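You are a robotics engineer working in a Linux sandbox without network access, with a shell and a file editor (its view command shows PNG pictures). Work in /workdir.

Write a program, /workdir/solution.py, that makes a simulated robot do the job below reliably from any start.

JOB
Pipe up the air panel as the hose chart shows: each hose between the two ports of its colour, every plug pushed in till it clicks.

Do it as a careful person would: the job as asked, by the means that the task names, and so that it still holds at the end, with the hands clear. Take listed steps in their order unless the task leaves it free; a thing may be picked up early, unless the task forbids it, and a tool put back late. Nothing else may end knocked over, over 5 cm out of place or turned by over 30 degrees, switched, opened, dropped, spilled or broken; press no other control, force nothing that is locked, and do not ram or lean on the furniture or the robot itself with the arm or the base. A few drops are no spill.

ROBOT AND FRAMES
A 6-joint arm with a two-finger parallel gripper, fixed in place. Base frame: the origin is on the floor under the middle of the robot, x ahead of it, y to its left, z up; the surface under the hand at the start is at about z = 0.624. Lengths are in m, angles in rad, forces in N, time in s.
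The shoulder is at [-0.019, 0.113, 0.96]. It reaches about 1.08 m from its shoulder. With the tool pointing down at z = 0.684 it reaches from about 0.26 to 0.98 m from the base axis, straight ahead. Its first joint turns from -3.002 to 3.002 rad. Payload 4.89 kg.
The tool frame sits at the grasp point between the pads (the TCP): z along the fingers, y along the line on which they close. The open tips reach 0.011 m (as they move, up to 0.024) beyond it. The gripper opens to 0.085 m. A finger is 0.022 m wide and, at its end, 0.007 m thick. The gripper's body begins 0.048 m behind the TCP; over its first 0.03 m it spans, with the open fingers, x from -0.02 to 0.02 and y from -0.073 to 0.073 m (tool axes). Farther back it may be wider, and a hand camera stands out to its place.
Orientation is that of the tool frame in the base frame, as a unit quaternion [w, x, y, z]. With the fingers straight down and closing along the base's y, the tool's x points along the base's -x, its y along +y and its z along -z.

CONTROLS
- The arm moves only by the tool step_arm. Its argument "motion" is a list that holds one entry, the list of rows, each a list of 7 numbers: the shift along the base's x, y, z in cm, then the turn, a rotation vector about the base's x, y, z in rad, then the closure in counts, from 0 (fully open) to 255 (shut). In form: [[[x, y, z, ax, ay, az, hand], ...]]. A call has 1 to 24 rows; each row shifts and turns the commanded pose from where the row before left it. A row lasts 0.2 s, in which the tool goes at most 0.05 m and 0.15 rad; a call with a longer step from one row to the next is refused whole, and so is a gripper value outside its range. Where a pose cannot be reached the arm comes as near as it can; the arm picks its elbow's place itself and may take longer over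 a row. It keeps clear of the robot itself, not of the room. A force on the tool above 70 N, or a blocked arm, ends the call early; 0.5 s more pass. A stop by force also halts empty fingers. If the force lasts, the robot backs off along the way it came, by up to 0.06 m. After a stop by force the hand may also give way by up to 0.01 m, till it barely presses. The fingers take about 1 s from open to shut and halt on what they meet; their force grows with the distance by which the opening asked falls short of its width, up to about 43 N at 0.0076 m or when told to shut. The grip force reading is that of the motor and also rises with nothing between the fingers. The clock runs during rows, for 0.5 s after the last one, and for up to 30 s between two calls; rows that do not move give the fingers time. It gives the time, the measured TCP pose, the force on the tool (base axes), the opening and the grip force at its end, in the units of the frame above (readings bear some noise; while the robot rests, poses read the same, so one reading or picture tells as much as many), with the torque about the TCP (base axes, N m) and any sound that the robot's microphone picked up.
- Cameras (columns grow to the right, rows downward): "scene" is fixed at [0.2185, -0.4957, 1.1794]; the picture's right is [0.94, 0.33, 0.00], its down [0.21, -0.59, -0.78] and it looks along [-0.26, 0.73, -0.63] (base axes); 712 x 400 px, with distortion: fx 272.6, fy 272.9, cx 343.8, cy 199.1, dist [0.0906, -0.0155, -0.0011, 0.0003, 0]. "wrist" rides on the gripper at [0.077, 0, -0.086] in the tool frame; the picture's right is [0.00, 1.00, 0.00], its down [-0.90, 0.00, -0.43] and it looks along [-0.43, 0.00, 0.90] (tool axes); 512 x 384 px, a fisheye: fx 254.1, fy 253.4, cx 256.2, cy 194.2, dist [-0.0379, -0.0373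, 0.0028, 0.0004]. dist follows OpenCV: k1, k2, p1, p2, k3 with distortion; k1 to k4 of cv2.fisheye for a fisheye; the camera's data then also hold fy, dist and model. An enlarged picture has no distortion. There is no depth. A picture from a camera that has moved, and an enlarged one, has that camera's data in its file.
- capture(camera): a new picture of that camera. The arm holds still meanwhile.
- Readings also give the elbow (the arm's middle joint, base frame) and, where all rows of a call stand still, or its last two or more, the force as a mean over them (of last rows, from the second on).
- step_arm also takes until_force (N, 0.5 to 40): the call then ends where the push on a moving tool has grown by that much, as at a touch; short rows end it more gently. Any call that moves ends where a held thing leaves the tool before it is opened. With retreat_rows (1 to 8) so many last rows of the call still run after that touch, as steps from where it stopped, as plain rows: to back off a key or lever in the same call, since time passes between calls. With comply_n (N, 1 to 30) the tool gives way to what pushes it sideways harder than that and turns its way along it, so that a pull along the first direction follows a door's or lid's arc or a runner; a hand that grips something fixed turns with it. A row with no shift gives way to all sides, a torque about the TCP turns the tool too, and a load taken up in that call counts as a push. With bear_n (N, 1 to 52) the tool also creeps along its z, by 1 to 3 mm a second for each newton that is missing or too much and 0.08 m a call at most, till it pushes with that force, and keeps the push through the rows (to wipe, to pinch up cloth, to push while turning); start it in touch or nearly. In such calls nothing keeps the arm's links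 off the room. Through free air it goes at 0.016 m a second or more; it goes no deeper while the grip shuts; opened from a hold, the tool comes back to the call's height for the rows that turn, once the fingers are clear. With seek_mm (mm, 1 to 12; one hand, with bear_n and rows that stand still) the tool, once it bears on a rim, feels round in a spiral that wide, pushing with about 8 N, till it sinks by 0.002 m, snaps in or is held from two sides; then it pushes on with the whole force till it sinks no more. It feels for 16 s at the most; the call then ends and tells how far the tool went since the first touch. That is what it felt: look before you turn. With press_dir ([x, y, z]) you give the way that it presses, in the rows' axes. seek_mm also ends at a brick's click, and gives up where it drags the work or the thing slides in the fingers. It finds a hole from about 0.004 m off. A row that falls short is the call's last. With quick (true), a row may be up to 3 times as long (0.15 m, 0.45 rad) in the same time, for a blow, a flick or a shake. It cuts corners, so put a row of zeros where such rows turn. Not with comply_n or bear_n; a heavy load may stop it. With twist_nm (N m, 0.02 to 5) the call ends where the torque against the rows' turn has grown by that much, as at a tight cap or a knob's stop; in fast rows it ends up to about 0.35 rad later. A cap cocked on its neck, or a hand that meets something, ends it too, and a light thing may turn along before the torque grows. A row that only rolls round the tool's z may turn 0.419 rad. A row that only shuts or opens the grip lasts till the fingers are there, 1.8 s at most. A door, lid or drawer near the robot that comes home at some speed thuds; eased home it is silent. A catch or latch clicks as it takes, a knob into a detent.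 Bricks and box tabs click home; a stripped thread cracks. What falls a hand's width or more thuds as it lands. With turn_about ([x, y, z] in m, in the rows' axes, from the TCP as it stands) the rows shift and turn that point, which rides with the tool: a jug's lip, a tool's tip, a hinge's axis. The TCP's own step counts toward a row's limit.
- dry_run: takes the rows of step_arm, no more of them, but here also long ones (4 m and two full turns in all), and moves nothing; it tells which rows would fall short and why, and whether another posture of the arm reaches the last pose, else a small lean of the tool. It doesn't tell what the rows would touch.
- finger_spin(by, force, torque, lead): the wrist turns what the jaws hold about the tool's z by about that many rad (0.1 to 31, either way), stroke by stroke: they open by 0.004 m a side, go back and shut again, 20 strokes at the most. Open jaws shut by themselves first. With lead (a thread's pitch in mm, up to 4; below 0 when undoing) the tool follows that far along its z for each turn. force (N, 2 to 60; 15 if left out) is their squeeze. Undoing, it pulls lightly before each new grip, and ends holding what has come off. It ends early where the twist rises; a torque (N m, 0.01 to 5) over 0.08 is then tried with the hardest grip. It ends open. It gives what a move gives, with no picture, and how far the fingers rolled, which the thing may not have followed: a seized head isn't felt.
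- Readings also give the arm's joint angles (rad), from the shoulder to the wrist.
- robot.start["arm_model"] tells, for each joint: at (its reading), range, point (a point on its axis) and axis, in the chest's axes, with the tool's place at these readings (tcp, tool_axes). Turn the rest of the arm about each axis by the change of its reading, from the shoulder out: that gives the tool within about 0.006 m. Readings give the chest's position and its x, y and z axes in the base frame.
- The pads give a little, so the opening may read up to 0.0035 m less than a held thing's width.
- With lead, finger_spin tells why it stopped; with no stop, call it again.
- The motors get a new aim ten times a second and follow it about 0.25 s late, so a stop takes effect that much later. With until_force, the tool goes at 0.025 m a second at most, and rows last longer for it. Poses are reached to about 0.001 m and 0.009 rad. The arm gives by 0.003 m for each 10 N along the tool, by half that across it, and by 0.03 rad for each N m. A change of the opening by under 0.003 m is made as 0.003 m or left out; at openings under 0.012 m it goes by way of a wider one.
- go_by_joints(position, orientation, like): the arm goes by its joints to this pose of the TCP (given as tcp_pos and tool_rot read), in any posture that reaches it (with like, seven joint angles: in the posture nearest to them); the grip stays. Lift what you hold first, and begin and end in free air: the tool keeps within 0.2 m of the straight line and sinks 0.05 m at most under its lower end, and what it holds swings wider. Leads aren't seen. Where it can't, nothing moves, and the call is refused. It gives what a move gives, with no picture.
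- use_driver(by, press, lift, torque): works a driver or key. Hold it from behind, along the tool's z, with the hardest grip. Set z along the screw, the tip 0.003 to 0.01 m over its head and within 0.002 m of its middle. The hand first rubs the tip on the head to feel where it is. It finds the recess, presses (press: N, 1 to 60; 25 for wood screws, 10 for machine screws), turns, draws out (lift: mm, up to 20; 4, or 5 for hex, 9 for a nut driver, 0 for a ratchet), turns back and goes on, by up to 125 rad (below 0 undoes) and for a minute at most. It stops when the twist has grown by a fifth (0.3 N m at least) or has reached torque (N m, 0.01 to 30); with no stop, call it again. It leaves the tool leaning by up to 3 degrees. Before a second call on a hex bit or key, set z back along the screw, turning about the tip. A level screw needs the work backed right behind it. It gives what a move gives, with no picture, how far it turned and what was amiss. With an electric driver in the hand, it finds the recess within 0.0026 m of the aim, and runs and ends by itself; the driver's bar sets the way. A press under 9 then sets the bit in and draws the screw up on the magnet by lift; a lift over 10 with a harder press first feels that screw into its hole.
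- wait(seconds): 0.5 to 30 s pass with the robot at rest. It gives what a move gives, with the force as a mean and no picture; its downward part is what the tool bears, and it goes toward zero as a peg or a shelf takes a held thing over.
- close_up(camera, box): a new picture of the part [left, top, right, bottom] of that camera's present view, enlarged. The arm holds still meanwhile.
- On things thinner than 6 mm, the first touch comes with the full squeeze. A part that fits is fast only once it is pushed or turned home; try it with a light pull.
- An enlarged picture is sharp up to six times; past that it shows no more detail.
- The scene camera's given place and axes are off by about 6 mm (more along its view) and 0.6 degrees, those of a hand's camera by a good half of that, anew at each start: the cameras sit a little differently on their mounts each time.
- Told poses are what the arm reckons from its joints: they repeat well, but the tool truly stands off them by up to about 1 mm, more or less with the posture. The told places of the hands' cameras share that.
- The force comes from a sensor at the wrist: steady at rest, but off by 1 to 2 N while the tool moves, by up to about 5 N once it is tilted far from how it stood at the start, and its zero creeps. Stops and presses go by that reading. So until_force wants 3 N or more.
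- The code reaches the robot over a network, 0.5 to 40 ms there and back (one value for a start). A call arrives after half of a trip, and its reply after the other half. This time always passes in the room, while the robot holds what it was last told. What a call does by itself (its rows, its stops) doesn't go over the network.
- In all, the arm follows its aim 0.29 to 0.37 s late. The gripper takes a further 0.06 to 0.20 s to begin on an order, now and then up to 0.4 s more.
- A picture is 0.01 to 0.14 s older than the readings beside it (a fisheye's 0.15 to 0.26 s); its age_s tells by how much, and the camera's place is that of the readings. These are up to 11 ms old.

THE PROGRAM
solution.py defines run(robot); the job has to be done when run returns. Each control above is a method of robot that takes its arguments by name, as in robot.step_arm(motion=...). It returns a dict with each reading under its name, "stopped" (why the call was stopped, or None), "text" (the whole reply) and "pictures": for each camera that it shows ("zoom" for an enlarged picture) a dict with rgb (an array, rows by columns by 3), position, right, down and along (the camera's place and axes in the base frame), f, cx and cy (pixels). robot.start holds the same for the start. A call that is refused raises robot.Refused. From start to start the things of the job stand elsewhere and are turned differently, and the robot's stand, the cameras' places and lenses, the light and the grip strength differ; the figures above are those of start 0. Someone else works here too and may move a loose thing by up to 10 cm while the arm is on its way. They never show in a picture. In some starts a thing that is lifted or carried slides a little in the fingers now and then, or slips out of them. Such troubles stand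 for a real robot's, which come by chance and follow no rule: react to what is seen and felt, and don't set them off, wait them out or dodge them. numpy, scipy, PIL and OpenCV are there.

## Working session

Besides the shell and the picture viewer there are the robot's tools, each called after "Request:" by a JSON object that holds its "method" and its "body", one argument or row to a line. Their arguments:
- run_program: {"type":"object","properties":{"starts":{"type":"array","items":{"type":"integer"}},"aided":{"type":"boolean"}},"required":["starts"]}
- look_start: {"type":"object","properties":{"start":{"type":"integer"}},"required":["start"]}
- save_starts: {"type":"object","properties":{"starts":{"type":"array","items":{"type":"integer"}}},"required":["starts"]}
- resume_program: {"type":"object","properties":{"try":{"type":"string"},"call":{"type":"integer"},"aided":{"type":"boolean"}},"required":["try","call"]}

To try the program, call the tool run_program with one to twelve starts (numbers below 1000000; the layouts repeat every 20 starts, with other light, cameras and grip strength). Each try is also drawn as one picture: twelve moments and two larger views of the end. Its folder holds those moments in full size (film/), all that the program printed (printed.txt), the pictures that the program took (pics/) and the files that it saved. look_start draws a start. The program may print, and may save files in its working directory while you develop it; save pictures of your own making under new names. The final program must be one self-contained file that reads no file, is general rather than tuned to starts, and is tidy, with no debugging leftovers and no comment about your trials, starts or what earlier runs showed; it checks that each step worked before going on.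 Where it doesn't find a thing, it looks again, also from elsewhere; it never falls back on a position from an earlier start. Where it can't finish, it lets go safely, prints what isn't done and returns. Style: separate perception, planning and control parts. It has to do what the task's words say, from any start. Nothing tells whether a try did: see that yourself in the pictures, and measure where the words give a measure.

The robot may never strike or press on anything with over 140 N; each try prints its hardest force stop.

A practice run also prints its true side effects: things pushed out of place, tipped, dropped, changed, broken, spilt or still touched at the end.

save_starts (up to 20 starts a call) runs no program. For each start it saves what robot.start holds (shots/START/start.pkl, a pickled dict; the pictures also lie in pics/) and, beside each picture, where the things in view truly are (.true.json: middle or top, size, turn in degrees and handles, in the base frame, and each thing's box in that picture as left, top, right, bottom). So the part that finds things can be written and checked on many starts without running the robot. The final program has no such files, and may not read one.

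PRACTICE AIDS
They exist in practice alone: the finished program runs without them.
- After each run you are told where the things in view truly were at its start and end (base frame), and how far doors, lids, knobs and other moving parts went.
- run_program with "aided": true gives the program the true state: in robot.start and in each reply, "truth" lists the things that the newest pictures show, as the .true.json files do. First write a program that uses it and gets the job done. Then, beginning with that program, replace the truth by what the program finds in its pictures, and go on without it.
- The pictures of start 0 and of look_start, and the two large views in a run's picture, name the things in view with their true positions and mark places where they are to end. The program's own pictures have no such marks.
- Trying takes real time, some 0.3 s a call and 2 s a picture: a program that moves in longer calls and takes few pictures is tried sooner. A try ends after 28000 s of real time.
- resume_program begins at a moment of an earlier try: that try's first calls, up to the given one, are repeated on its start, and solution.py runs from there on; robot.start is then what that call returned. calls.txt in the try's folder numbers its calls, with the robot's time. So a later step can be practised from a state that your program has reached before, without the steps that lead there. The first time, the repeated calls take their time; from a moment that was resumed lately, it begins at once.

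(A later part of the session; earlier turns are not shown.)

View /workdir/tmp/o.png

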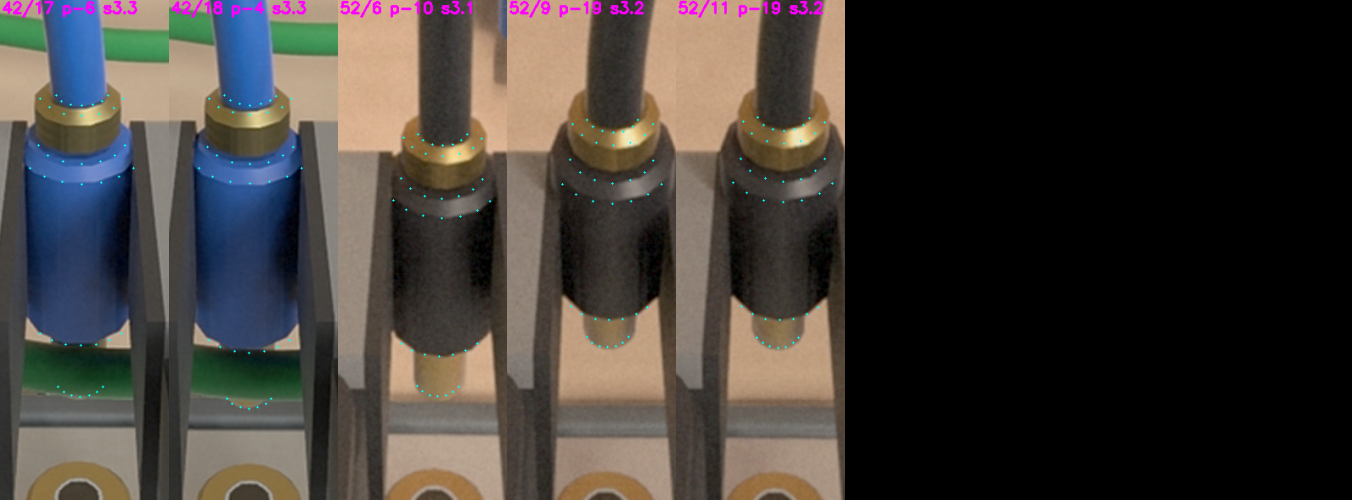

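```bash
cd /workdir && wc -l src/*.py && cat src/00_head.py src/50_arm.py
```

```text
  171 src/00_head.py
   74 src/10_panel.py
   47 src/15_chart.py
  206 src/20_plugs.py
   68 src/25_held.py
  302 src/40_plan.py
   98 src/50_arm.py
  342 src/60_job.py
 1308 total
"""Pipes up the air panel as its hose chart shows.

The hand's camera finds the ports and reads the chart. Then, round by round, the robot surveys the bench, chooses a
plug, takes it by its sleeve and pushes it into its port till it clicks. Hoses that are in the way are laid aside first.
Lengths are in m, angles in rad and forces in N.
"""
from contextlib import suppress
from dataclasses import dataclass, replace
from functools import lru_cache

import cv2
import numpy as np
from scipy import ndimage
from scipy.optimize import least_squares, minimize
from scipy.spatial import KDTree
from scipy.spatial.transform import Rotation

import builtins, pickle  #DBG
def log(*a):  #DBG
    if __name__ == '__main__': return builtins.print(*a)  #DBG
    with open('log.txt', 'a') as f: builtins.print(*a, file=f)  #DBG

# ---------------------------------------------------------------------------------------------------------------------
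# Dimensions and geometry
# ---------------------------------------------------------------------------------------------------------------------

UP = np.array([0.0, 0.0, 1.0])
NOMINAL_BENCH_Z = 0.624

PORT_OFFSETS = np.array([-0.29, -0.25, -0.21, -0.14, -0.07, -0.03, 0.04, 0.08, 0.12, 0.16, 0.23, 0.29])
PORT_HEIGHT = 0.045
BORE_RADIUS = 0.0041
FITTING_DEPTH = 0.012

COLOURS = ("yellow", "blue", "green", "black", "red", "orange")
HOSE_RADIUS = 0.003
HOSE_HALF_LENGTH = 0.24
SLEEVE_RADIUS = 0.007
SLEEVE_HALF = 0.013
PLUG_TIP = 0.026
PLUG_TAIL = -0.019

FINGER_HALF_WIDTH = 0.011
FINGER_THICKNESS = 0.007
FINGER_REACH = 0.024
KNUCKLE_HALF_WIDTH = 0.018
KNUCKLE_THICKNESS = 0.025
FULL_OPENING = 0.0855
CAMERA_IN_TOOL = np.array([0.077, 0.0, -0.086])
HAND_LENGTH = 0.24  # from the wrist to the TCP
FIRST_JOINT = np.array([0.06, 0.0])
UPRIGHT_REACH = 0.92  # from the first joint's axis, with the fingers straight down


def unit(v):
    return v / np.linalg.norm(v, axis=-1, keepdims=True)


def heading(yaw):
    return np.array([np.cos(yaw), np.sin(yaw), 0.0])


def yaw_of(v):
    return float(np.arctan2(v[1], v[0]))


def wrap(angle):
    return (angle + np.pi) % (2 * np.pi) - np.pi


def ramp(value, zero, one):
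    """Goes from 0 where the value is zero to 1 where it is one, and no further."""
    return np.clip((value - zero) / (one - zero), 0, 1)


def count_near(point, places):
    return sum(np.linalg.norm((point - place)[:2]) < 0.015 for place in places)


def plane_grid(centre, across, down, half_width, half_height, step):
    """A rectangle of points, rows by columns."""
    columns, rows = (np.arange(-n, n + 1) * step for n in (round(half_width / step), round(half_height / step)))
    return centre + columns[None, :, None] * across + rows[:, None, None] * down


def facing(yaw, lean=0.0):
    """Tool axes with the fingers down and the camera looking toward yaw; lean tips the fingers that way."""
    return Rotation.from_euler("ZY", [yaw, -lean]).as_matrix() @ np.diag([-1.0, 1.0, -1.0])


@dataclass
class Panel:
    """The mouths of the ports, from left to right as the robot sees them."""
    ports: np.ndarray

    def __post_init__(self):
        self.middle = (self.ports[0] + self.ports[-1]) / 2
        self.right = unit((PORT_OFFSETS - PORT_OFFSETS.mean()) @ self.ports * [1, 1, 0])
        self.inward = np.cross(UP, self.right)
        self.yaw = yaw_of(self.inward)
        self.bench_z = self.ports[:, 2].mean() - PORT_HEIGHT

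    def at(self, side, front, height):
        """The point so far right of the row's middle, in front of the ports and above the bench."""
        side, front, height = (np.asarray(v, float)[..., None] for v in (side, front, height))
        return self.middle * [1, 1, 0] + side * self.right - front * self.inward + (self.bench_z + height) * UP

    def place_of(self, point):
        """A point's side, front and height."""
        offset = point - self.middle
        return offset @ self.right, -offset @ self.inward, point[..., 2] - self.bench_z


# ---------------------------------------------------------------------------------------------------------------------
# Perception: the panel and its chart
# ---------------------------------------------------------------------------------------------------------------------

class View:
    """A picture with its camera; mount (a shift and a turn) corrects the camera's told place."""

    def __init__(self, picture, mount=np.zeros(6)):
        self.picture = picture
        self.rgb = np.ascontiguousarray(picture["rgb"])
        told = Rotation.from_matrix(np.array([picture[k] for k in ("right", "down", "along")], float).T)
        self.position = np.asarray(picture["position"], float) + told.apply(mount[:3])
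        self.axes = (told * Rotation.from_rotvec(mount[3:])).as_matrix()
        self.focal = np.array([picture["f"], picture.get("fy", picture["f"])], float)
        self.centre = np.array([picture["cx"], picture["cy"]], float)
        self.fisheye = np.asarray(picture["dist"], float) if picture.get("model") == "fisheye" else None

    def project(self, points):
        local = (np.asarray(points) - self.position) @ self.axes
        if self.fisheye is None:
            return local[..., :2] / np.maximum(local[..., 2:], 1e-3) * self.focal + self.centre
        off_axis = np.linalg.norm(local[..., :2], axis=-1, keepdims=True) + 1e-9
        angle = np.minimum(np.arctan2(off_axis, local[..., 2:]), 1.4)
        radius = angle * np.polyval([*self.fisheye[::-1], 1.0], angle ** 2)
        return local[..., :2] / off_axis * radius * self.focal + self.centre

    def rays(self, pixels):
        flat = (np.asarray(pixels, float) - self.centre) / self.focal
        if self.fisheye is not None:
            flat = cv2.fisheye.undistortPoints(flat.reshape(-1, 1, 2), np.eye(3), self.fisheye).reshape(flat.shape)
        return unit(np.concatenate([flat, np.ones_like(flat[..., :1])], axis=-1) @ self.axes.T)

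    def shows(self, points, margin=8):
        pixels = self.project(points)
        return ((pixels > margin) & (pixels < np.array(self.rgb.shape[1::-1]) - 1 - margin)).all(axis=-1)

    def sample(self, image, points):
        pixels = self.project(points).astype(np.float32)
        return cv2.remap(image, pixels, None, cv2.INTER_LINEAR)


def peaks(score, spacing, least):
    """The rows and columns of a map's local maxima, the highest first."""
    rows, columns = np.nonzero((score == ndimage.maximum_filter(score, spacing)) & (score > least))
    order = np.argsort(-score[rows, columns])
    return rows[order], columns[order]


def hose_spots(view):
    """Points where something thin lies on the wooden bench."""
    x, y = np.meshgrid(*[np.arange(-0.7, 0.7, 0.003)] * 2)
    grid = np.dstack([x + view.position[0], y + view.position[1], np.full_like(x, NOMINAL_BENCH_Z)])
    top = view.sample(view.rgb, grid)
    ground = cv2.medianBlur(top, 15).astype(np.float32) + 1
    r, g, b = np.moveaxis(ground, 2, 0)
    wood = (r > 70) & (g < 0.98 * r) & (g > 0.6 * r) & (b < 0.92 * g) & (b > 0.4 * r)
    wood = ndimage.binary_erosion(wood, iterations=7)
    return grid[wood & (np.abs(top / ground - 1).max(axis=2) > 0.4)]


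# ---------------------------------------------------------------------------------------------------------------------
# Control: the arm
# ---------------------------------------------------------------------------------------------------------------------

ROWS_PER_CALL = 24
TURN_PER_ROW = 0.13
SHUT = 255.0


def pose_of(reading):
    """The TCP's position and the tool's axes."""
    return np.array(reading["tcp_pos"], float), Rotation.from_quat(np.roll(reading["tool_rot"], -1)).as_matrix()


class Arm:
    """Moves the tool along straight lines and takes pictures with the hand's camera.

    Each move tells whether it ran to its end; clicked is set when a click is heard.
    """

    def __init__(self, robot):
        self.robot = robot
        self.reading = robot.start
        self.closure = 0.0
        self.mount = np.zeros(6)
        self.clicked = False

    @property
    def position(self):
        return pose_of(self.reading)[0]

    @property
    def axes(self):
        return pose_of(self.reading)[1]

    @property
    def force(self):
        return np.array(self.reading.get("mean force", self.reading["ft_force"]), float)

    @property
    def width(self):
        return self.reading["width"]

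    def _run(self, rows, **options):
        for first in range(0, len(rows), ROWS_PER_CALL):
            self.reading = self.robot.step_arm(motion=[rows[first:first + ROWS_PER_CALL]], **options)
            self.clicked |= any(word in str(self.reading.get("heard")) for word in ("snap", "click"))
            if self.reading.get("heard"): log('      heard', self.reading['heard'], self.reading['clock'])  #DBG
            if self.reading["stopped"]:
                log('      stop', self.reading['stopped'][:70], self.reading['clock'], self.force, 'z %.3f' % self.position[2])  #DBG
                return False
        return True

    def _still(self, count):
        return [[0.0] * 6 + [self.closure]] * count

    def shift(self, shift, turn=np.zeros(3), pace=0.04, settle=2, **options):
        """Moves the aim by so much, at most by pace in a row, and then rests for so many rows."""
        count = int(np.ceil(max(np.linalg.norm(shift) / pace, np.linalg.norm(turn) / TURN_PER_ROW, 1)))
        row = [*map(float, shift * 100 / count), *map(float, turn / count), self.closure]
        return self._run([row] * count + self._still(settle), **options)

    def move(self, position, axes=None, **options):
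        turn = np.zeros(3) if axes is None else Rotation.from_matrix(axes @ self.axes.T).as_rotvec()
        return self.shift(position - self.position, turn, **options)

    def move_upright(self, position, yaw, lean=0.0, **options):
        """Moves with the fingers down, turning the way round that keeps the wrist within its range."""
        roll = self.reading["joint angles"][-1]
        turn = roll - wrap(roll - yaw + yaw_of(-self.axes[:, 0]))
        if abs(turn) > 2 and not self.shift((position - self.position) / 2, turn / 2 * UP, **options):
            return False
        return self.move(position, facing(yaw, lean), **options)

    def set_opening(self, width):
        self.closure = float(np.clip(SHUT * (1 - width / FULL_OPENING), 0, SHUT))
        self._run(self._still(1))

    def place_camera(self, position, axes):
        return self.move(position - axes @ CAMERA_IN_TOOL, axes)

    def first_view(self):
        return View(self.robot.start["pictures"]["wrist"], self.mount)

    def wide_view(self):
        return View(self.robot.capture(camera="wrist")["pictures"]["wrist"], self.mount)

    def close_view(self, box):
        return View(self.robot.close_up(camera="wrist", box=[int(v) for v in box])["pictures"]["zoom"], self.mount)

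    def aimed_view(self, point, size):
        """A close view of so many pixels round a point."""
        lens, (position, axes) = self.first_view(), pose_of(self.robot.start)
        pixel = lens.project(position + axes @ self.axes.T @ (point - self.position))
        corner = np.clip(pixel - size / 2, 0, np.array(lens.rgb.shape[1::-1]) - size)
        return self.close_view([*corner, *(corner + size)])
```

```bash
cd /workdir && cat src/60_job.py
```

```text
# ---------------------------------------------------------------------------------------------------------------------
# Control: the job
# ---------------------------------------------------------------------------------------------------------------------

MAX_ROUNDS = 60
MAX_EMPTY_SURVEYS = 6
TRAVEL_HEIGHT = 0.11
CLEAR_HEIGHT = 0.17
HANG_HEIGHT = 0.50
SNAG_FORCE = 7
GIVE = 0.0003  # of the arm, in m for each N
GRIP_BOX = (186, 168, 326, 342)  # the part of the hand's picture that shows what the fingers hold

# Where the camera stands to see the bores: side, front, height, swing and lean.
BORE_VIEWS = ((0.00, 0.22, 0.17, 0.0, 0.85), (-0.20, 0.20, 0.17, 0.0, 0.80), (-0.30, 0.10, 0.22, -0.7, 0.30),
              (-0.19, 0.11, 0.20, 0.0, 0.15), (-0.06, 0.10, 0.22, 0.7, 0.30), (0.00, 0.11, 0.20, 0.0, 0.15),
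              (0.06, 0.10, 0.22, -0.7, 0.30), (0.19, 0.11, 0.20, 0.0, 0.15), (0.30, 0.10, 0.22, 0.7, 0.30),
              (0.20, 0.20, 0.17, 0.0, 0.80))

# How far to the right and up the aim is shifted, one go after another, while the plug meets the port's face.
BORE_SEARCH = 0.0022 * np.array([(0, 0), (0, 1), (0, -1), (0, 2), (1, 0.5), (-1, 0.5), (0, -2), (1, -0.5), (-1, -0.5)])
LOG = []  #DBG
def note(kind, **data):  #DBG
    LOG.append(kind)  #DBG
    flat = {k: ([x.picture for x in v] if k == 'views' else vars(v) if hasattr(v, '__dataclass_fields__') else v) for k, v in data.items()}  #DBG
    pickle.dump(flat, open('n%03d_%s.pkl' % (len(LOG), kind), 'wb'))  #DBG
    return len(LOG)  #DBG


class Job:
    """What is known of the panel and the hoses, and the steps that pipe it up."""

    def __init__(self, robot):
        self.arm = Arm(robot)
        self.panel = None
        self.chart = None
        self.gain = None  # the white balance of the newest view of the bench
        self.seated = {}  # the colour of the plug that has clicked into each filled port
        self.parked = {}  # the lanes in which each hose has been laid down
        self.put_off = []  # places of plugs whose move came to nothing
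        self.misses = []  # places where a grasp failed

    # Looking

    def find_panel(self):
        """Finds the ports and the camera's true seat, trying from several sides; tells whether it did."""
        arm = self.arm
        home, view = arm.position, arm.first_view()
        for turn in (0, 0.3, -0.3, 0.6, -0.6):
            if turn:
                arm.move(np.array([*arm.position[:2], home[2]]))
                arm.move(Rotation.from_rotvec(turn * UP).apply(home), facing(yaw_of(home) + turn, 0.4))
                view = arm.wide_view()
            spots = hose_spots(view)
            if len(spots) < 100:
                continue
            middle = np.median(spots, axis=0)
            yaw = yaw_of(middle)
            arm.move(middle - 0.10 * heading(yaw + turn) + 0.22 * UP, facing(yaw + turn / 2, 0.7))
            rough = find_port_row(arm.wide_view())
            fit = rough and fit_panel(self.bore_views(rough), rough)
            if fit:
                self.panel, arm.mount = fit
                note('cal', ports=self.panel.ports, mount=arm.mount)  #DBG
                return True
        return False

    def bore_views(self, panel):
        views = []
        for side, front, height, swing, lean in BORE_VIEWS:
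            self.arm.place_camera(panel.at(side, front, height), facing(panel.yaw + swing, lean))
            views.append(self.arm.close_view((116, 80, 396, 235)))
        return views

    def find_chart(self):
        """Reads the chart, trying from several places; tells whether it did."""
        for side, half_width in ((0, 125), (-0.1, 115), (0.1, 115), (-0.05, 100), (0.05, 100), (0, 145)):
            self.arm.place_camera(self.panel.at(side, 0.19, 0.30), facing(self.panel.yaw, 1.25))
            self.chart = read_chart(self.arm.close_view((256 - half_width, 10, 256 + half_width, 230)))
            if self.chart:
                return True
        return False

    def look_down(self, stations, size):
        """Views of the bench and their colour maps, for pairs of the camera's place and the point to look at."""
        views, maps = [], []
        for place, point in stations:
            self.arm.place_camera(place, facing(self.panel.yaw))
            views.append(self.arm.aimed_view(point, size))
            self.gain = white_balance(views[-1], self.panel)
            maps.append(colour_maps(views[-1], self.gain))
        return views, maps

    def survey(self, offset):
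        """Looks over the bench: forgets plugs that have left their ports and gives the hoses as they lie."""
        panel = self.panel
        sides = np.linspace(-0.4, 0.4, 6) + offset
        if panel.place_of(self.arm.position)[0] > 0:
            sides = sides[::-1]
        views, maps = self.look_down([(panel.at(side, 0.22, 0.42), panel.at(side, 0.165, 0)) for side in sides], 200)
        SITS.clear()  #DBG
        self.seated = {port: colour for port, colour in self.seated.items()
                       if sits_in(port, colour, views, maps, panel)}
        hoses = find_hoses(*bench_map(views, maps, panel), panel, self.seated)  #DBG
        log('survey', note('survey', views=views, seated=self.seated), ' '.join('%s(%.3f %.3f %d %.2f)' % (COLOURS[p.colour][:3], *self.panel.place_of(p.centre)[:2], np.degrees(wrap(yaw_of(p.axis) - self.panel.yaw)), p.score) for h in hoses for p in h.plugs), 'sits', *SITS)  #DBG
        return hoses  #DBG
        return find_hoses(*bench_map(views, maps, panel), panel, self.seated)

    def close_look(self, expected):
        """The plug and what lies round it, as seen from three sides; a plug that does not show has no score."""
        panel = self.panel
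        middle = expected.centre - 0.02 * expected.axis
        side, front, _ = panel.place_of(middle)
        places = panel.at(side + np.array([0, -0.07, 0.07]), max(front, 0.06) + np.array([0.10, 0, 0]), 0.25)
        views, maps = self.look_down([(place, middle) for place in places], 160)
        plug = locate_plug(expected, views, maps, panel) or replace(expected, score=0.0)
        log('   look', note('look', views=views, expected=expected, plug=plug, seated=self.seated))  #DBG
        return plug, *solid_points(middle, views, maps, panel)

    def look_at_hold(self, side, colour, depth):
        """How the plug sits in the fingers, as seen over two backgrounds, or None if it cannot be plugged in so."""
        arm, views = self.arm, []
        for front in (LAY_FRONT + 0.055, LAY_FRONT):
            if not self.go(side, front, TRAVEL_HEIGHT, until_force=SNAG_FORCE):
                return None
            views.append(arm.close_view(GRIP_BOX))
        hold = find_hold(views, arm.position, arm.axes, depth)
        n = note('held', views=views, position=arm.position, axes=arm.axes, depth=depth, colour=colour, truth=None, width=arm.width)  #DBG
        log('   held', n, arm.width, np.round((hold.tip - PLUG_TIP * hold.axis) * 1000, 1), 'pitch %.0f margin %.2f score %.1f' % (np.degrees(hold.pitch), find_hold.margin, hold.score))  #DBG
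        wrong = is_other_colour(colour, hold, views[-1], self.gain, arm.position, arm.axes)
        return hold if hold.usable and self.holds(SLEEVE_RADIUS) and not wrong else None

    def holds(self, radius):
        return abs(self.arm.width - 2 * radius + 0.001) < 0.003

    # Handling

    def go(self, side, front, height, **options):
        return self.arm.move_upright(self.panel.at(side, front, height), self.panel.yaw, **options)

    def go_to_height(self, height, **options):
        return self.arm.move(np.array([*self.arm.position[:2], self.panel.bench_z + height]), **options)

    def pick(self, grasp, lean):
        """Closes the fingers on a sleeve or a hose; tells whether they hold something of its width."""
        arm, panel = self.arm, self.panel
        yaw = yaw_of(grasp.axis)
        across = heading(yaw + np.pi / 2)
        on_bench = panel.bench_z + FINGER_REACH * np.cos(lean) + FINGER_HALF_WIDTH * np.sin(lean) + TIP_CLEARANCE
        target = grasp.point + max(GRIP_DEPTH, on_bench - grasp.point[2]) * (UP - np.tan(lean) * heading(yaw))
        beside = target + grasp.sideways * across
        entry = beside + grasp.swerve * across
        skim = (2 * grasp.radius + 0.0015) * UP
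        arm.set_opening(grasp.opening)
        if not (arm.move_upright(np.array([*entry[:2], panel.bench_z + TRAVEL_HEIGHT]), yaw, lean)
                and arm.move(entry + skim, facing(yaw, lean), pace=0.005, until_force=8)
                and arm.move(beside + skim, pace=0.004, until_force=8)):
            return False
        arm.move(beside - 0.003 * UP, pace=0.003, until_force=10, settle=1)
        log('   touch at', np.round((arm.position - beside) * 1000, 1), 'height %.1f' % (1000 * (arm.position[2] - panel.bench_z)), 'w', arm.width, arm.force)  #DBG
        if arm.position[2] > target[2] + 0.003:
            return False
        arm.move(np.array([*target[:2], arm.position[2] + TIP_CLEARANCE]), pace=0.003)
        arm.set_opening(0)
        log('   shut', arm.width, 'height %.1f' % (1000 * (arm.position[2] - panel.bench_z)), arm.force)  #DBG
        return self.holds(grasp.radius)

    def carry(self, move, grasp, front):
        """Takes the held end to its lane; a loose hose goes hanging free, so that it lands on top of all others."""
        side = self.panel.place_of(self.arm.position)[0]
        if not self.go_to_height(TRAVEL_HEIGHT, until_force=SNAG_FORCE):
            return False
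        if move.landing is not None:
            lead = PARKED_SPREAD if grasp.radius == SLEEVE_RADIUS else 0.03
            over = move.landing - np.copysign(lead, move.landing - move.side)
            if not (self.go(side, front - 0.02, HANG_HEIGHT, until_force=SNAG_FORCE)
                    and self.go(over, front - 0.02, HANG_HEIGHT, pace=0.02, settle=8)
                    and self.go(over, front - 0.02, 0.38, pace=0.02, settle=0)
                    and self.go((over + move.side) / 2, front - 0.01, 0.20, pace=0.02)):
                return False
        return self.go(move.side, front, TRAVEL_HEIGHT, until_force=SNAG_FORCE) and self.holds(grasp.radius)

    def lay_down(self):
        """Lowers whatever the fingers hold till it rests on something."""
        if self.arm.width > 0.002:
            self.go_to_height(FINGER_REACH + 0.003, until_force=4)

    def let_go(self):
        """Opens the fingers a little and draws them up and away from the panel."""
        arm = self.arm
        if arm.closure == SHUT:
            arm.set_opening(max(arm.width + 0.009, 0.023))
        if self.panel.place_of(arm.position)[2] < TRAVEL_HEIGHT:
            self.go_to_height(TRAVEL_HEIGHT, pace=0.015, settle=0)
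        side, front, height = self.panel.place_of(arm.position)
        self.go(side, max(front, LAY_FRONT), max(height, CLEAR_HEIGHT), settle=0)
        arm.closure = 0.0

    def push(self, at_face, rest_force):
        """Pushes the plug till it clicks or resists, more firmly once it is in the bore; gives how far it went in."""
        arm, inward = self.arm, self.panel.inward
        for _ in range(14):
            force = arm.force - rest_force
            resistance, depth = -force @ inward, (arm.position - at_face) @ inward
            log('      push', np.round(np.array([self.panel.right, inward, UP]) @ (arm.position - at_face) * 1000, 1), np.round(np.array([self.panel.right, inward, UP]) @ force, 1))  #DBG
            limit = 20 if arm.clicked else np.interp(depth, (0.0025, 0.005, 0.008), (13, 22, 34))
            if resistance > limit - 3 or depth > 0.02:
                break
            relief = 0.4 * GIVE * (force + resistance * inward) * (depth > 0.003)
            step = min((limit - resistance) * GIVE, 0.005) + max(-depth - 0.001, 0)
            arm.shift(step * inward + relief, pace=0.002)
        arm.shift(-GIVE * resistance * inward)
        return depth

    def push_home(self, at_face):
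        """Pushes the plug in, with a second grip if it sticks or slides in the first; tells whether it clicked."""
        arm = self.arm
        rest_force, arm.clicked = arm.force, False
        if self.push(at_face, rest_force) > 0.006 and not arm.clicked:
            log('   REGRIP')  #DBG
            arm.set_opening(0.019)
            arm.shift(-0.005 * self.panel.inward, pace=0.003)
            arm.set_opening(0)
            if self.holds(SLEEVE_RADIUS):
                self.push(at_face - 0.005 * self.panel.inward, rest_force)
        return arm.clicked

    def plug_in(self, port, colour, depth):
        """Puts the held plug into a port and tells whether it clicked; its sleeve lies by depth beyond the TCP."""
        arm, panel = self.arm, self.panel
        for aside, rise in BORE_SEARCH:
            hold = self.look_at_hold(PORT_OFFSETS[port], colour, depth)
            if hold is None:
                return False
            at_face, axes = pose_at_face(panel, port, hold)
            at_face += aside * panel.right + rise * UP
            stand_off, start = at_face - 0.015 * panel.inward, at_face - 0.006 * panel.inward
            in_line = (arm.move(stand_off + 0.02 * UP, axes, until_force=SNAG_FORCE)
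                       and arm.move(stand_off, axes, until_force=SNAG_FORCE)
                       and arm.move(start, axes, pace=0.005, settle=3)
                       and np.linalg.norm(arm.position - start) < 0.003)
            if in_line and self.push_home(at_face):
                return True
            log('   MISSED BORE', aside, rise, in_line)  #DBG
            arm.move(np.array([*stand_off[:2], arm.position[2]]), pace=0.004)
            if not (self.go(PORT_OFFSETS[port], 0.06, TRAVEL_HEIGHT, until_force=SNAG_FORCE) and in_line):
                return False
        return False

    # The course of the job

    def setbacks(self, plug):
        """The cost of going for a plug that is doubtful or has given trouble where it lies."""
        return 4 * count_near(plug.centre, self.put_off) + 6 * ramp(plug.score, 0.6, 0.3)

    def make(self, move, hoses):
        """Makes a move, or a clearing move if the fingers cannot get at the sleeve; tells whether it worked."""
        arm, panel, colour = self.arm, self.panel, move.plug.colour
        log('STEP', COLOURS[colour], 'to', move.port, move.landing and round(move.landing, 3), 'from', np.round(panel.place_of(move.plug.centre), 3), arm.reading['clock'])  #DBG
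        plug, points, colours = self.close_look(move.plug)
        grasp = choose_grasp(plug, points, colours, panel, self.seated, self.misses)
        log('   plug h %.1f pitch %.1f score %.2f' % (1000 * (plug.centre[2] - panel.bench_z), np.degrees(np.arcsin(plug.axis[2])), plug.score), grasp and 'r %.0f open %.1f side %.1f swerve %.0f cost %.1f' % (grasp.radius * 1000, grasp.opening * 1000, grasp.sideways * 1000, grasp.swerve * 1000, grasp.cost))  #DBG
        anchor = next((port for port in self.chart[colour] if port in self.seated), None)
        can_wait = anchor is None and not count_near(move.plug.centre, self.put_off)
        if grasp is None or (can_wait and grasp.cost > FAIR_COST):
            log('   PUT OFF')  #DBG
            return False
        aside = clearing_move(move.plug, hoses, panel, anchor, self.parked.get(colour, []))
        if grasp.radius < SLEEVE_RADIUS or move.plug.score == 0:
            move = aside
            log('   CLEARING', round(move.side, 3), move.landing)  #DBG
        goal = grasp.point if move.port is None else panel.ports[move.port]
        if grasp_lean(grasp, goal): log('   lean %.2f' % grasp_lean(grasp, goal))  #DBG
        if not self.pick(grasp, grasp_lean(grasp, goal)):
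            log('   PICK FAILED')  #DBG
            self.misses.append(grasp.point)
            return False
        depth = (plug.centre - arm.position) @ arm.axes[:, 2]
        log('   expect', np.round((plug.centre - arm.position) @ arm.axes * 1000, 1))  #DBG
        if not self.carry(move, grasp, LAY_FRONT + min(np.linalg.norm(plug.centre - grasp.point), 0.05)):
            log('   CARRY FAILED', arm.width)  #DBG
            self.misses.append(grasp.point)
            self.lay_down()
            return False
        if move.port is None:
            self.parked.setdefault(colour, []).append(move.side)
            self.lay_down()
            return True
        if self.plug_in(move.port, colour, depth):
            self.seated[move.port] = colour
            return True
        log('   PLUG FAILED')  #DBG
        self.go(move.side if anchor is None else aside.side, LAY_FRONT, TRAVEL_HEIGHT, until_force=SNAG_FORCE)
        self.lay_down()
        return False

    def pipe_up(self):
        """Makes moves till a survey shows every port filled, or nothing more can be done."""
        empty_surveys = 0
        for number in range(MAX_ROUNDS):
            hoses = self.survey(offset=0.02 * (number % 3 - 1))
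            if len(self.seated) == len(PORT_OFFSETS) or empty_surveys == MAX_EMPTY_SURVEYS:
                return
            move = choose_move(hoses, self.chart, self.seated, self.panel, self.setbacks, self.parked)
            empty_surveys = 0 if move else empty_surveys + 1
            if move:
                if not self.make(move, hoses):
                    self.put_off.append(move.plug.centre)
                self.let_go()

    def give_up(self):
        """Puts down whatever is held and takes the hand clear."""
        if self.panel:
            if self.arm.closure == SHUT:
                self.lay_down()
            self.let_go()

    def report(self):
        if self.panel is None:
            return "Not done: the panel was not found, so no hose is plugged in."
        if self.chart is None:
            return "Not done: the chart could not be read, so no hose is plugged in."
        missing = [f"{COLOURS[colour]} in port {port + 1}" for colour, ports in self.chart.items()
                   for port in ports if port not in self.seated]
        if missing:
            return f"Not done (ports counted from the left): {', '.join(missing)}."
        return "Done: every plug clicked into its port and is seen there."


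def run(robot):
    job = Job(robot)
    try:
        if job.find_panel() and job.find_chart():
            job.pipe_up()
    except robot.Refused as refusal:
        print(f"The robot refused a call: {refusal}")
        with suppress(robot.Refused):
            job.give_up()
    print(job.report())
    print('rounds', LOG.count('survey') - 1)  #DBG
```

```bash
cd /workdir && cat src/40_plan.py
```

```text
# ---------------------------------------------------------------------------------------------------------------------
# Planning: grasps
# ---------------------------------------------------------------------------------------------------------------------

TIP_CLEARANCE = 0.001
GRIP_DEPTH = FINGER_REACH + TIP_CLEARANCE - SLEEVE_RADIUS
GRIP_BEHIND = 0.002
FAIR_COST = 20


@dataclass
class Grasp:
    """How the open fingers reach a round thing, and how much is in their way.

    They come down off to one side by sideways + swerve, slide in by swerve just above it, and then sink round it.
    """
    point: np.ndarray
    axis: np.ndarray
    radius: float
    opening: float
    sideways: float
    swerve: float
    cost: float


def fixed_points(panel, seated):
    """The outline, seen from above, of the ports and the plugs in them."""
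    places = [(side, 0.0) for side in np.arange(-0.32, 0.321, 0.004)]
    places += [(PORT_OFFSETS[port] + side, front) for port in seated
               for side in (-SLEEVE_RADIUS, SLEEVE_RADIUS) for front in np.arange(0, 0.033, 0.004)]
    return panel.at(*np.transpose(places), PORT_HEIGHT)


def fit_fingers(point, axis, radius, obstacles, fixed):
    """The best way to straddle a round thing among loose obstacles and fixed ones."""
    way = unit(axis * [1, 1, 0])
    frame = np.array([way, np.cross(UP, way), UP])
    along, across, above = frame @ (obstacles - point).T
    near = (np.abs(along) < FINGER_HALF_WIDTH + 0.001) & (above > -0.013)
    low, raised = across[near & (above <= radius + 0.005)], across[near & (above > radius + 0.005)]
    gaps, chosen, cost = np.arange(0.0015, 0.0061, 0.0005), [], 0.0
    for side in (1, -1):
        outside = side * low[side * low >= 0] - (radius + gaps[:, None] + FINGER_THICKNESS)
        costs = (ramp(outside, 0.002, -0.003) ** 2).sum(axis=1) + ((0.006 - gaps) / 0.002) ** 2
        chosen.append(gaps[costs.argmin()])
        cost += costs.min()
    opening, sideways = 2 * radius + sum(chosen), (chosen[0] - chosen[1]) / 2
    swerves = np.arange(-16, 17) * 0.002
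    outside = np.abs(raised - sideways - swerves[:, None]) - opening / 2 - FINGER_THICKNESS
    costs = (ramp(outside, 0.003, -0.003) ** 2).sum(axis=1) + 500 * np.abs(swerves)
    along, across, _ = frame @ (fixed - point).T
    across = across[np.abs(along) < KNUCKLE_HALF_WIDTH] - sideways
    costs[(np.abs(across - swerves[:, None]) < opening / 2 + 2 * FINGER_THICKNESS + 0.002).any(axis=1)] = np.inf
    if (np.abs(across) < opening / 2 + KNUCKLE_THICKNESS).any():
        cost = np.inf
    return Grasp(point, axis, radius, opening, sideways, swerves[costs.argmin()], cost + costs.min())


def others_than(point, axis, radius, colour, points, colours):
    """The points that belong neither to a straight round thing nor to its shadow."""
    offsets = points - point
    across = offsets @ unit(np.cross(UP, axis))
    shadow = (colours == BLACK) & (offsets[:, 2] < 0.001)
    within = (np.abs(across) < radius + 0.003) & (offsets[:, 2] < 0.012)
    return points[~((np.isin(colours, (colour, BRASS)) | shadow) & within)]


def sleeve_grasps(plug, points, colours, fixed):
    """Grasps along a plug's sleeve, cheapest just behind its middle."""
    obstacles = others_than(plug.centre, plug.axis, SLEEVE_RADIUS, plug.colour, points, colours)
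    doubt = 60 * ramp(plug.score, 0.6, 0.3)
    for behind in GRIP_BEHIND + np.arange(-0.002, 0.0061, 0.002):
        grasp = fit_fingers(plug.centre - behind * plug.axis, plug.axis, SLEEVE_RADIUS, obstacles, fixed)
        yield replace(grasp, cost=grasp.cost + doubt + abs(behind - GRIP_BEHIND) * 1000)


def hose_grasps(plug, points, colours, fixed):
    """Grasps on straight pieces of hose near a plug, cheapest right behind it."""
    own = points[colours == plug.colour]
    for seed in own[::12]:
        piece = own[np.linalg.norm(own - seed, axis=1) < 0.013]
        point = piece.mean(axis=0)
        ahead = (plug.centre - point) * [1, 1, 0]
        if len(piece) < 60 or np.linalg.norm(ahead) < FINGER_HALF_WIDTH - PLUG_TAIL + 0.002:
            continue
        variances, directions = np.linalg.eigh(np.cov(piece[:, :2].T))
        if variances[0] > 0.0024 ** 2:
            continue
        axis = np.append(directions[:, 1], 0) * np.copysign(1, directions[:, 1] @ ahead[:2])
        obstacles = others_than(point, axis, HOSE_RADIUS, plug.colour, points, colours)
        grasp = fit_fingers(point, axis, HOSE_RADIUS, obstacles, fixed)
        astray = np.linalg.norm(unit(ahead) - (axis + plug.axis) / 2) + 0.3 * np.linalg.norm(axis - plug.axis)
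        astray += abs(point[2] - plug.centre[2]) / np.linalg.norm(ahead)
        yield replace(grasp, cost=grasp.cost + FAIR_COST + 100 * np.linalg.norm(ahead) + 60 * astray * (plug.score > 0))


def choose_grasp(plug, points, colours, panel, seated, misses):
    """The best grasp on a plug or the hose behind it, away from places where a grasp has failed, or None."""
    def cost(grasp):
        return grasp.cost + 40 * count_near(grasp.point, misses)

    def at_seated_end(grasp):
        side, front, height = panel.place_of(grasp.point)
        return height > 0.025 and any(np.hypot(side - PORT_OFFSETS[port], front) < 0.15
                                      for port, colour in seated.items() if colour == plug.colour)

    fixed = fixed_points(panel, seated)
    grasps = [grasp for grasp in hose_grasps(plug, points, colours, fixed) if not at_seated_end(grasp)]
    if plug.score > 0:
        grasps += sleeve_grasps(plug, points, colours, fixed)
    return min((grasp for grasp in grasps if grasp.cost < np.inf), key=cost, default=None)


def lean_to_reach(point):
    """How far the fingers must lean outward to reach a point with ease; below 0 where there is reach to spare."""
    return (np.linalg.norm(point[..., :2] - FIRST_JOINT, axis=-1) + 0.02 - UPRIGHT_REACH) / HAND_LENGTH


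def grasp_lean(grasp, goal):
    """The lean at which to take a plug so that the arm reaches both it and, holding it level, its goal."""
    return np.clip(max(lean_to_reach(grasp.point), lean_to_reach(goal) + np.arcsin(grasp.axis[2])), 0, 0.3)


def pose_at_face(panel, port, hold):
    """The TCP's position and the tool's axes that hold a plug level with its tip at a port's mouth."""
    axes = facing(panel.yaw, -hold.pitch)
    return panel.ports[port] - axes @ hold.tip, axes


# ---------------------------------------------------------------------------------------------------------------------
# Planning: the order of moves
# ---------------------------------------------------------------------------------------------------------------------

# How far apart a hose's plugs come to rest when it is lowered by one of them to the bench or to a port.
PARKED_SPREAD = 0.11
PLUGGED_SPREAD = 0.14

LAY_FRONT = 0.10
PARKING_SIDE = 0.37
LANES = np.arange(-0.44, 0.441, 0.005)


@dataclass
class Move:
    """Take a plug to a port or, with no port, lay it down at a side; the hose's other plug is to land at landing."""
    plug: Plug
    port: int
    side: float
    landing: float


def loop_between(left, right, front):
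    """The course (side, front) of a hose whose two ends lie at these places."""
    half = (right - left) / 2
    angle = np.linspace(0, np.pi, 120)
    depth = np.sqrt(HOSE_HALF_LENGTH ** 2 - half ** 2)
    return np.column_stack([left + half * (1 - np.cos(angle)), front + depth * np.sin(angle)])


def landing_room(course, way):
    """For each lane, the room that a course leaves to a hanging plug that touches down and slides out to there."""
    slide = np.linspace(0, 1, 12)[:, None]
    track = np.dstack(np.broadcast_arrays(LANES + way * (0.08 * slide - 0.07), 0.19 - 0.11 * slide))
    return (course.query(track)[0] + 0.025 * ramp(slide, 0.7, 0)).min(axis=0)


def left_and_right(hose, panel):
    """A hose's plugs by the leg of its loop that they end (0 left, 1 right), even if the legs cross."""
    if not hose.plugs:
        return {}
    left = sum(plug.across for plug in hose.plugs)
    legs = [(plug.centre - 0.18 * plug.axis) @ left for plug in hose.plugs]
    if len(legs) == 1 and len(hose.course):
        legs.append(panel.at(*hose.course.mean(axis=0), 0) @ left)
    return {int(leg < np.mean(legs)): plug for leg, plug in zip(legs, hose.plugs)}


def clearing_move(plug, hoses, panel, anchor, tried):
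    """The move that lays a plug where there is most room, away from lanes already tried.

    anchor is the port that holds the plug's hose, if one does.
    """
    others = KDTree(np.vstack([hose.course for hose in hoses if hose.colour != plug.colour]))
    room = others.query(np.dstack(np.meshgrid(LANES, LAY_FRONT + np.arange(-0.02, 0.07, 0.01))))[0].min(axis=0)
    worth = np.minimum(room, 0.07) - 0.01 * np.abs(LANES - panel.place_of(plug.centre)[0])
    worth -= 0.05 * ramp(lean_to_reach(panel.at(LANES, LAY_FRONT, 0)), 0.05, 0.25)
    worth -= sum(0.025 * ramp(np.abs(LANES - lane), 0.06, 0.02) for lane in tried)
    if anchor is not None:
        span = np.abs(LANES - PORT_OFFSETS[anchor])
        worth -= 0.015 * ramp(span, 0.16, 0.22) + (span < 0.09) + (span > 0.22)
        return Move(plug, None, LANES[worth.argmax()], None)
    options = []
    ends = [end for end, other in left_and_right(hoses[plug.colour], panel).items() if other is plug]
    for way in (1 - 2 * end for end in ends or (0, 1)):
        landings = LANES + way * PARKED_SPREAD
        total = worth + 0.3 * np.interp(landings, LANES, np.minimum(landing_room(others, way), 0.06), -1, -1)
        options.append((total.max(), LANES[total.argmax()], landings[total.argmax()]))
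    return Move(plug, None, *max(options)[1:])


class Sequencer:
    """Finds the order of moves that best keeps loose plugs in the open and takes upper hoses first.

    In a state each hose is AS_SEEN, PLUGGED or parked at one end of the bench (-1 or 1).
    """
    AS_SEEN, PLUGGED = 0, 2

    def __init__(self, hoses, chart, panel, setbacks, parked):
        self.hoses, self.chart, self.setbacks, self.parked = hoses, chart, setbacks, parked
        self.plugs = [left_and_right(hose, panel) for hose in hoses]
        self.bays = {bay for bay in (-1, 1) if lean_to_reach(panel.at(bay * LANES[-1], LAY_FRONT, 0)) < 0.2}
        self.courses, self.ends = {}, {}
        for colour, hose in enumerate(hoses):
            self.courses[colour, self.AS_SEEN] = KDTree(hose.course)
            self.ends[colour, self.AS_SEEN] = [panel.place_of(plug.centre)[:2] for plug in self.plugs[colour].values()]
            self.courses[colour, self.PLUGGED] = KDTree(loop_between(*PORT_OFFSETS[chart[colour]], 0))
            for bay in self.bays:
                sides = bay * PARKING_SIDE + np.array([-0.5, 0.5]) * PARKED_SPREAD
                self.courses[colour, bay] = KDTree(loop_between(*sides, LAY_FRONT - PLUG_TIP))
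                self.ends[colour, bay] = [(side, LAY_FRONT) for side in sides]
        self.landing_room = {(key, way): landing_room(course, way)
                             for key, course in self.courses.items() for way in (-1, 1)}
        self.best = lru_cache(None)(self._best)
        self.hindrance = lru_cache(None)(self._hindrance)

    def _hindrance(self, hose, other):
        """For each plug of a hose, how much another hose stands in the way of lifting by it."""
        if other[1] == self.AS_SEEN:
            covered = hose[1] == self.AS_SEEN and other[0] in self.hoses[hose[0]].beneath
        else:
            covered = self.courses[hose].count_neighbors(self.courses[other], 0.005) > 0
        loose = other[1] != self.PLUGGED and bool(self.plugs[other[0]])
        room = self.courses[other].query(self.ends[hose])[0]
        return covered * (3.0 if loose else 1.0) + 4 * ramp(room, 0.024 if other[1] == hose[1] else 0.04, 0.012)

    def _options(self, state, colour):
        """Each way to move a hose as (cost, its new status, which plug, port, side, landing)."""
        others = [other for other in enumerate(state) if other[0] != colour]
        as_seen = state[colour] == self.AS_SEEN
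        lifting = sum(self.hindrance((colour, state[colour]), other) for other in others)
        for end, cost in zip(self.plugs[colour] if as_seen else (0, 1), lifting):
            way = 1 - 2 * end
            crowding = 6 * ramp(np.min([self.landing_room[other, way] for other in others], axis=0), 0.06, 0.0) ** 2
            if as_seen:
                cost += self.setbacks(self.plugs[colour][end])
                for bay in self.bays - set(state) if colour not in self.parked else ():
                    side, landing = bay * PARKING_SIDE + way * np.array([-0.5, 0.5]) * PARKED_SPREAD
                    yield cost + 1.8 + 0.5 * np.interp(landing, LANES, crowding), bay, end, None, side, landing
            port = self.chart[colour][end]
            stretch = way * (LANES - PORT_OFFSETS[port]) - PLUGGED_SPREAD
            costs = np.where((stretch > -0.001) & (stretch < 0.10), crowding + 6 * stretch, np.inf)
            yield cost + costs.min(), self.PLUGGED, end, port, PORT_OFFSETS[port], LANES[costs.argmin()]

    def _best(self, state):
        """The least cost of finishing from a state, and the first move."""
        plans = []
        for colour, status in enumerate(state):
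            if status != self.PLUGGED and self.plugs[colour]:
                for cost, after, *move in self._options(state, colour):
                    later = self.best(state[:colour] + (after,) + state[colour + 1:])[0]
                    plans.append((cost + (0.9 if after == self.PLUGGED else 1.0) * later, colour, move))
        return min(plans, key=lambda plan: plan[0], default=(0.0, None, None))

    def first_move(self):
        cost, colour, (end, *where) = self.best((self.AS_SEEN,) * len(self.hoses))
        state, text = [0] * 6, ''  #DBG
        while self.best(tuple(state))[1] is not None:  #DBG
            c, k, (e, port, side, landing) = self.best(tuple(state)); state[k] = int(np.sign(side)) if port is None else 2  #DBG
            text += ' %s%s>%s(%.2f,%.1f)' % (COLOURS[k], 'LR'[e], 'park' if port is None else port, landing, c - (1 if port is None else 0.9) * self.best(tuple(state))[0])  #DBG
        log('   plan %.1f' % cost, text, {COLOURS[h.colour]: [COLOURS[o] for o in h.beneath] for h in self.hoses if h.beneath and h.plugs})  #DBG
        return Move(self.plugs[colour][end], *where)


def choose_move(hoses, chart, seated, panel, setbacks, parked):
    """The next move, or None if nothing of the open hoses is in sight.

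    A hose that is begun is finished first. One that shows no plug worth another go is shifted by some other part.
    """
    hoses = [replace(hose, plugs=[plug for plug in hose.plugs if setbacks(plug) < 14]) for hose in hoses]
    unfinished = [hose for hose in hoses if not all(port in seated for port in chart[hose.colour])]
    begun = [hose for hose in unfinished if hose.colour in seated.values()]
    fresh = [hose for hose in unfinished if hose.plugs and hose.colour not in seated.values()]
    second = min((plug for hose in begun for plug in hose.plugs), key=setbacks, default=None)
    if second:
        port, = (port for port in chart[second.colour] if port not in seated)
        return Move(second, port, PORT_OFFSETS[port], None)
    if fresh:
        free = [replace(hose, plugs=[]) if hose.colour in seated.values() else hose for hose in hoses]
        return Sequencer(free, chart, panel, setbacks, parked).first_move()
    handles = [open_spot(hose, hoses, panel, setbacks) for hose in unfinished if len(hose.course)]
    return Move(min(handles, key=setbacks), None, 0.0, None) if handles else None


def open_spot(hose, hoses, panel, setbacks):
    """A place to take a hose by while no loose plug of it shows."""
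    others = KDTree(np.vstack([other.course for other in hoses if other.colour != hose.colour]))
    places = hose.course[::4]
    spots = [Plug(hose.colour, panel.at(*place, HOSE_RADIUS), panel.inward) for place in places]
    worth = np.minimum(others.query(places)[0], 0.04) + 0.2 * np.minimum(places[:, 1], 0.3)
    return spots[np.argmax(worth - [0.01 * setbacks(spot) for spot in spots])]
```

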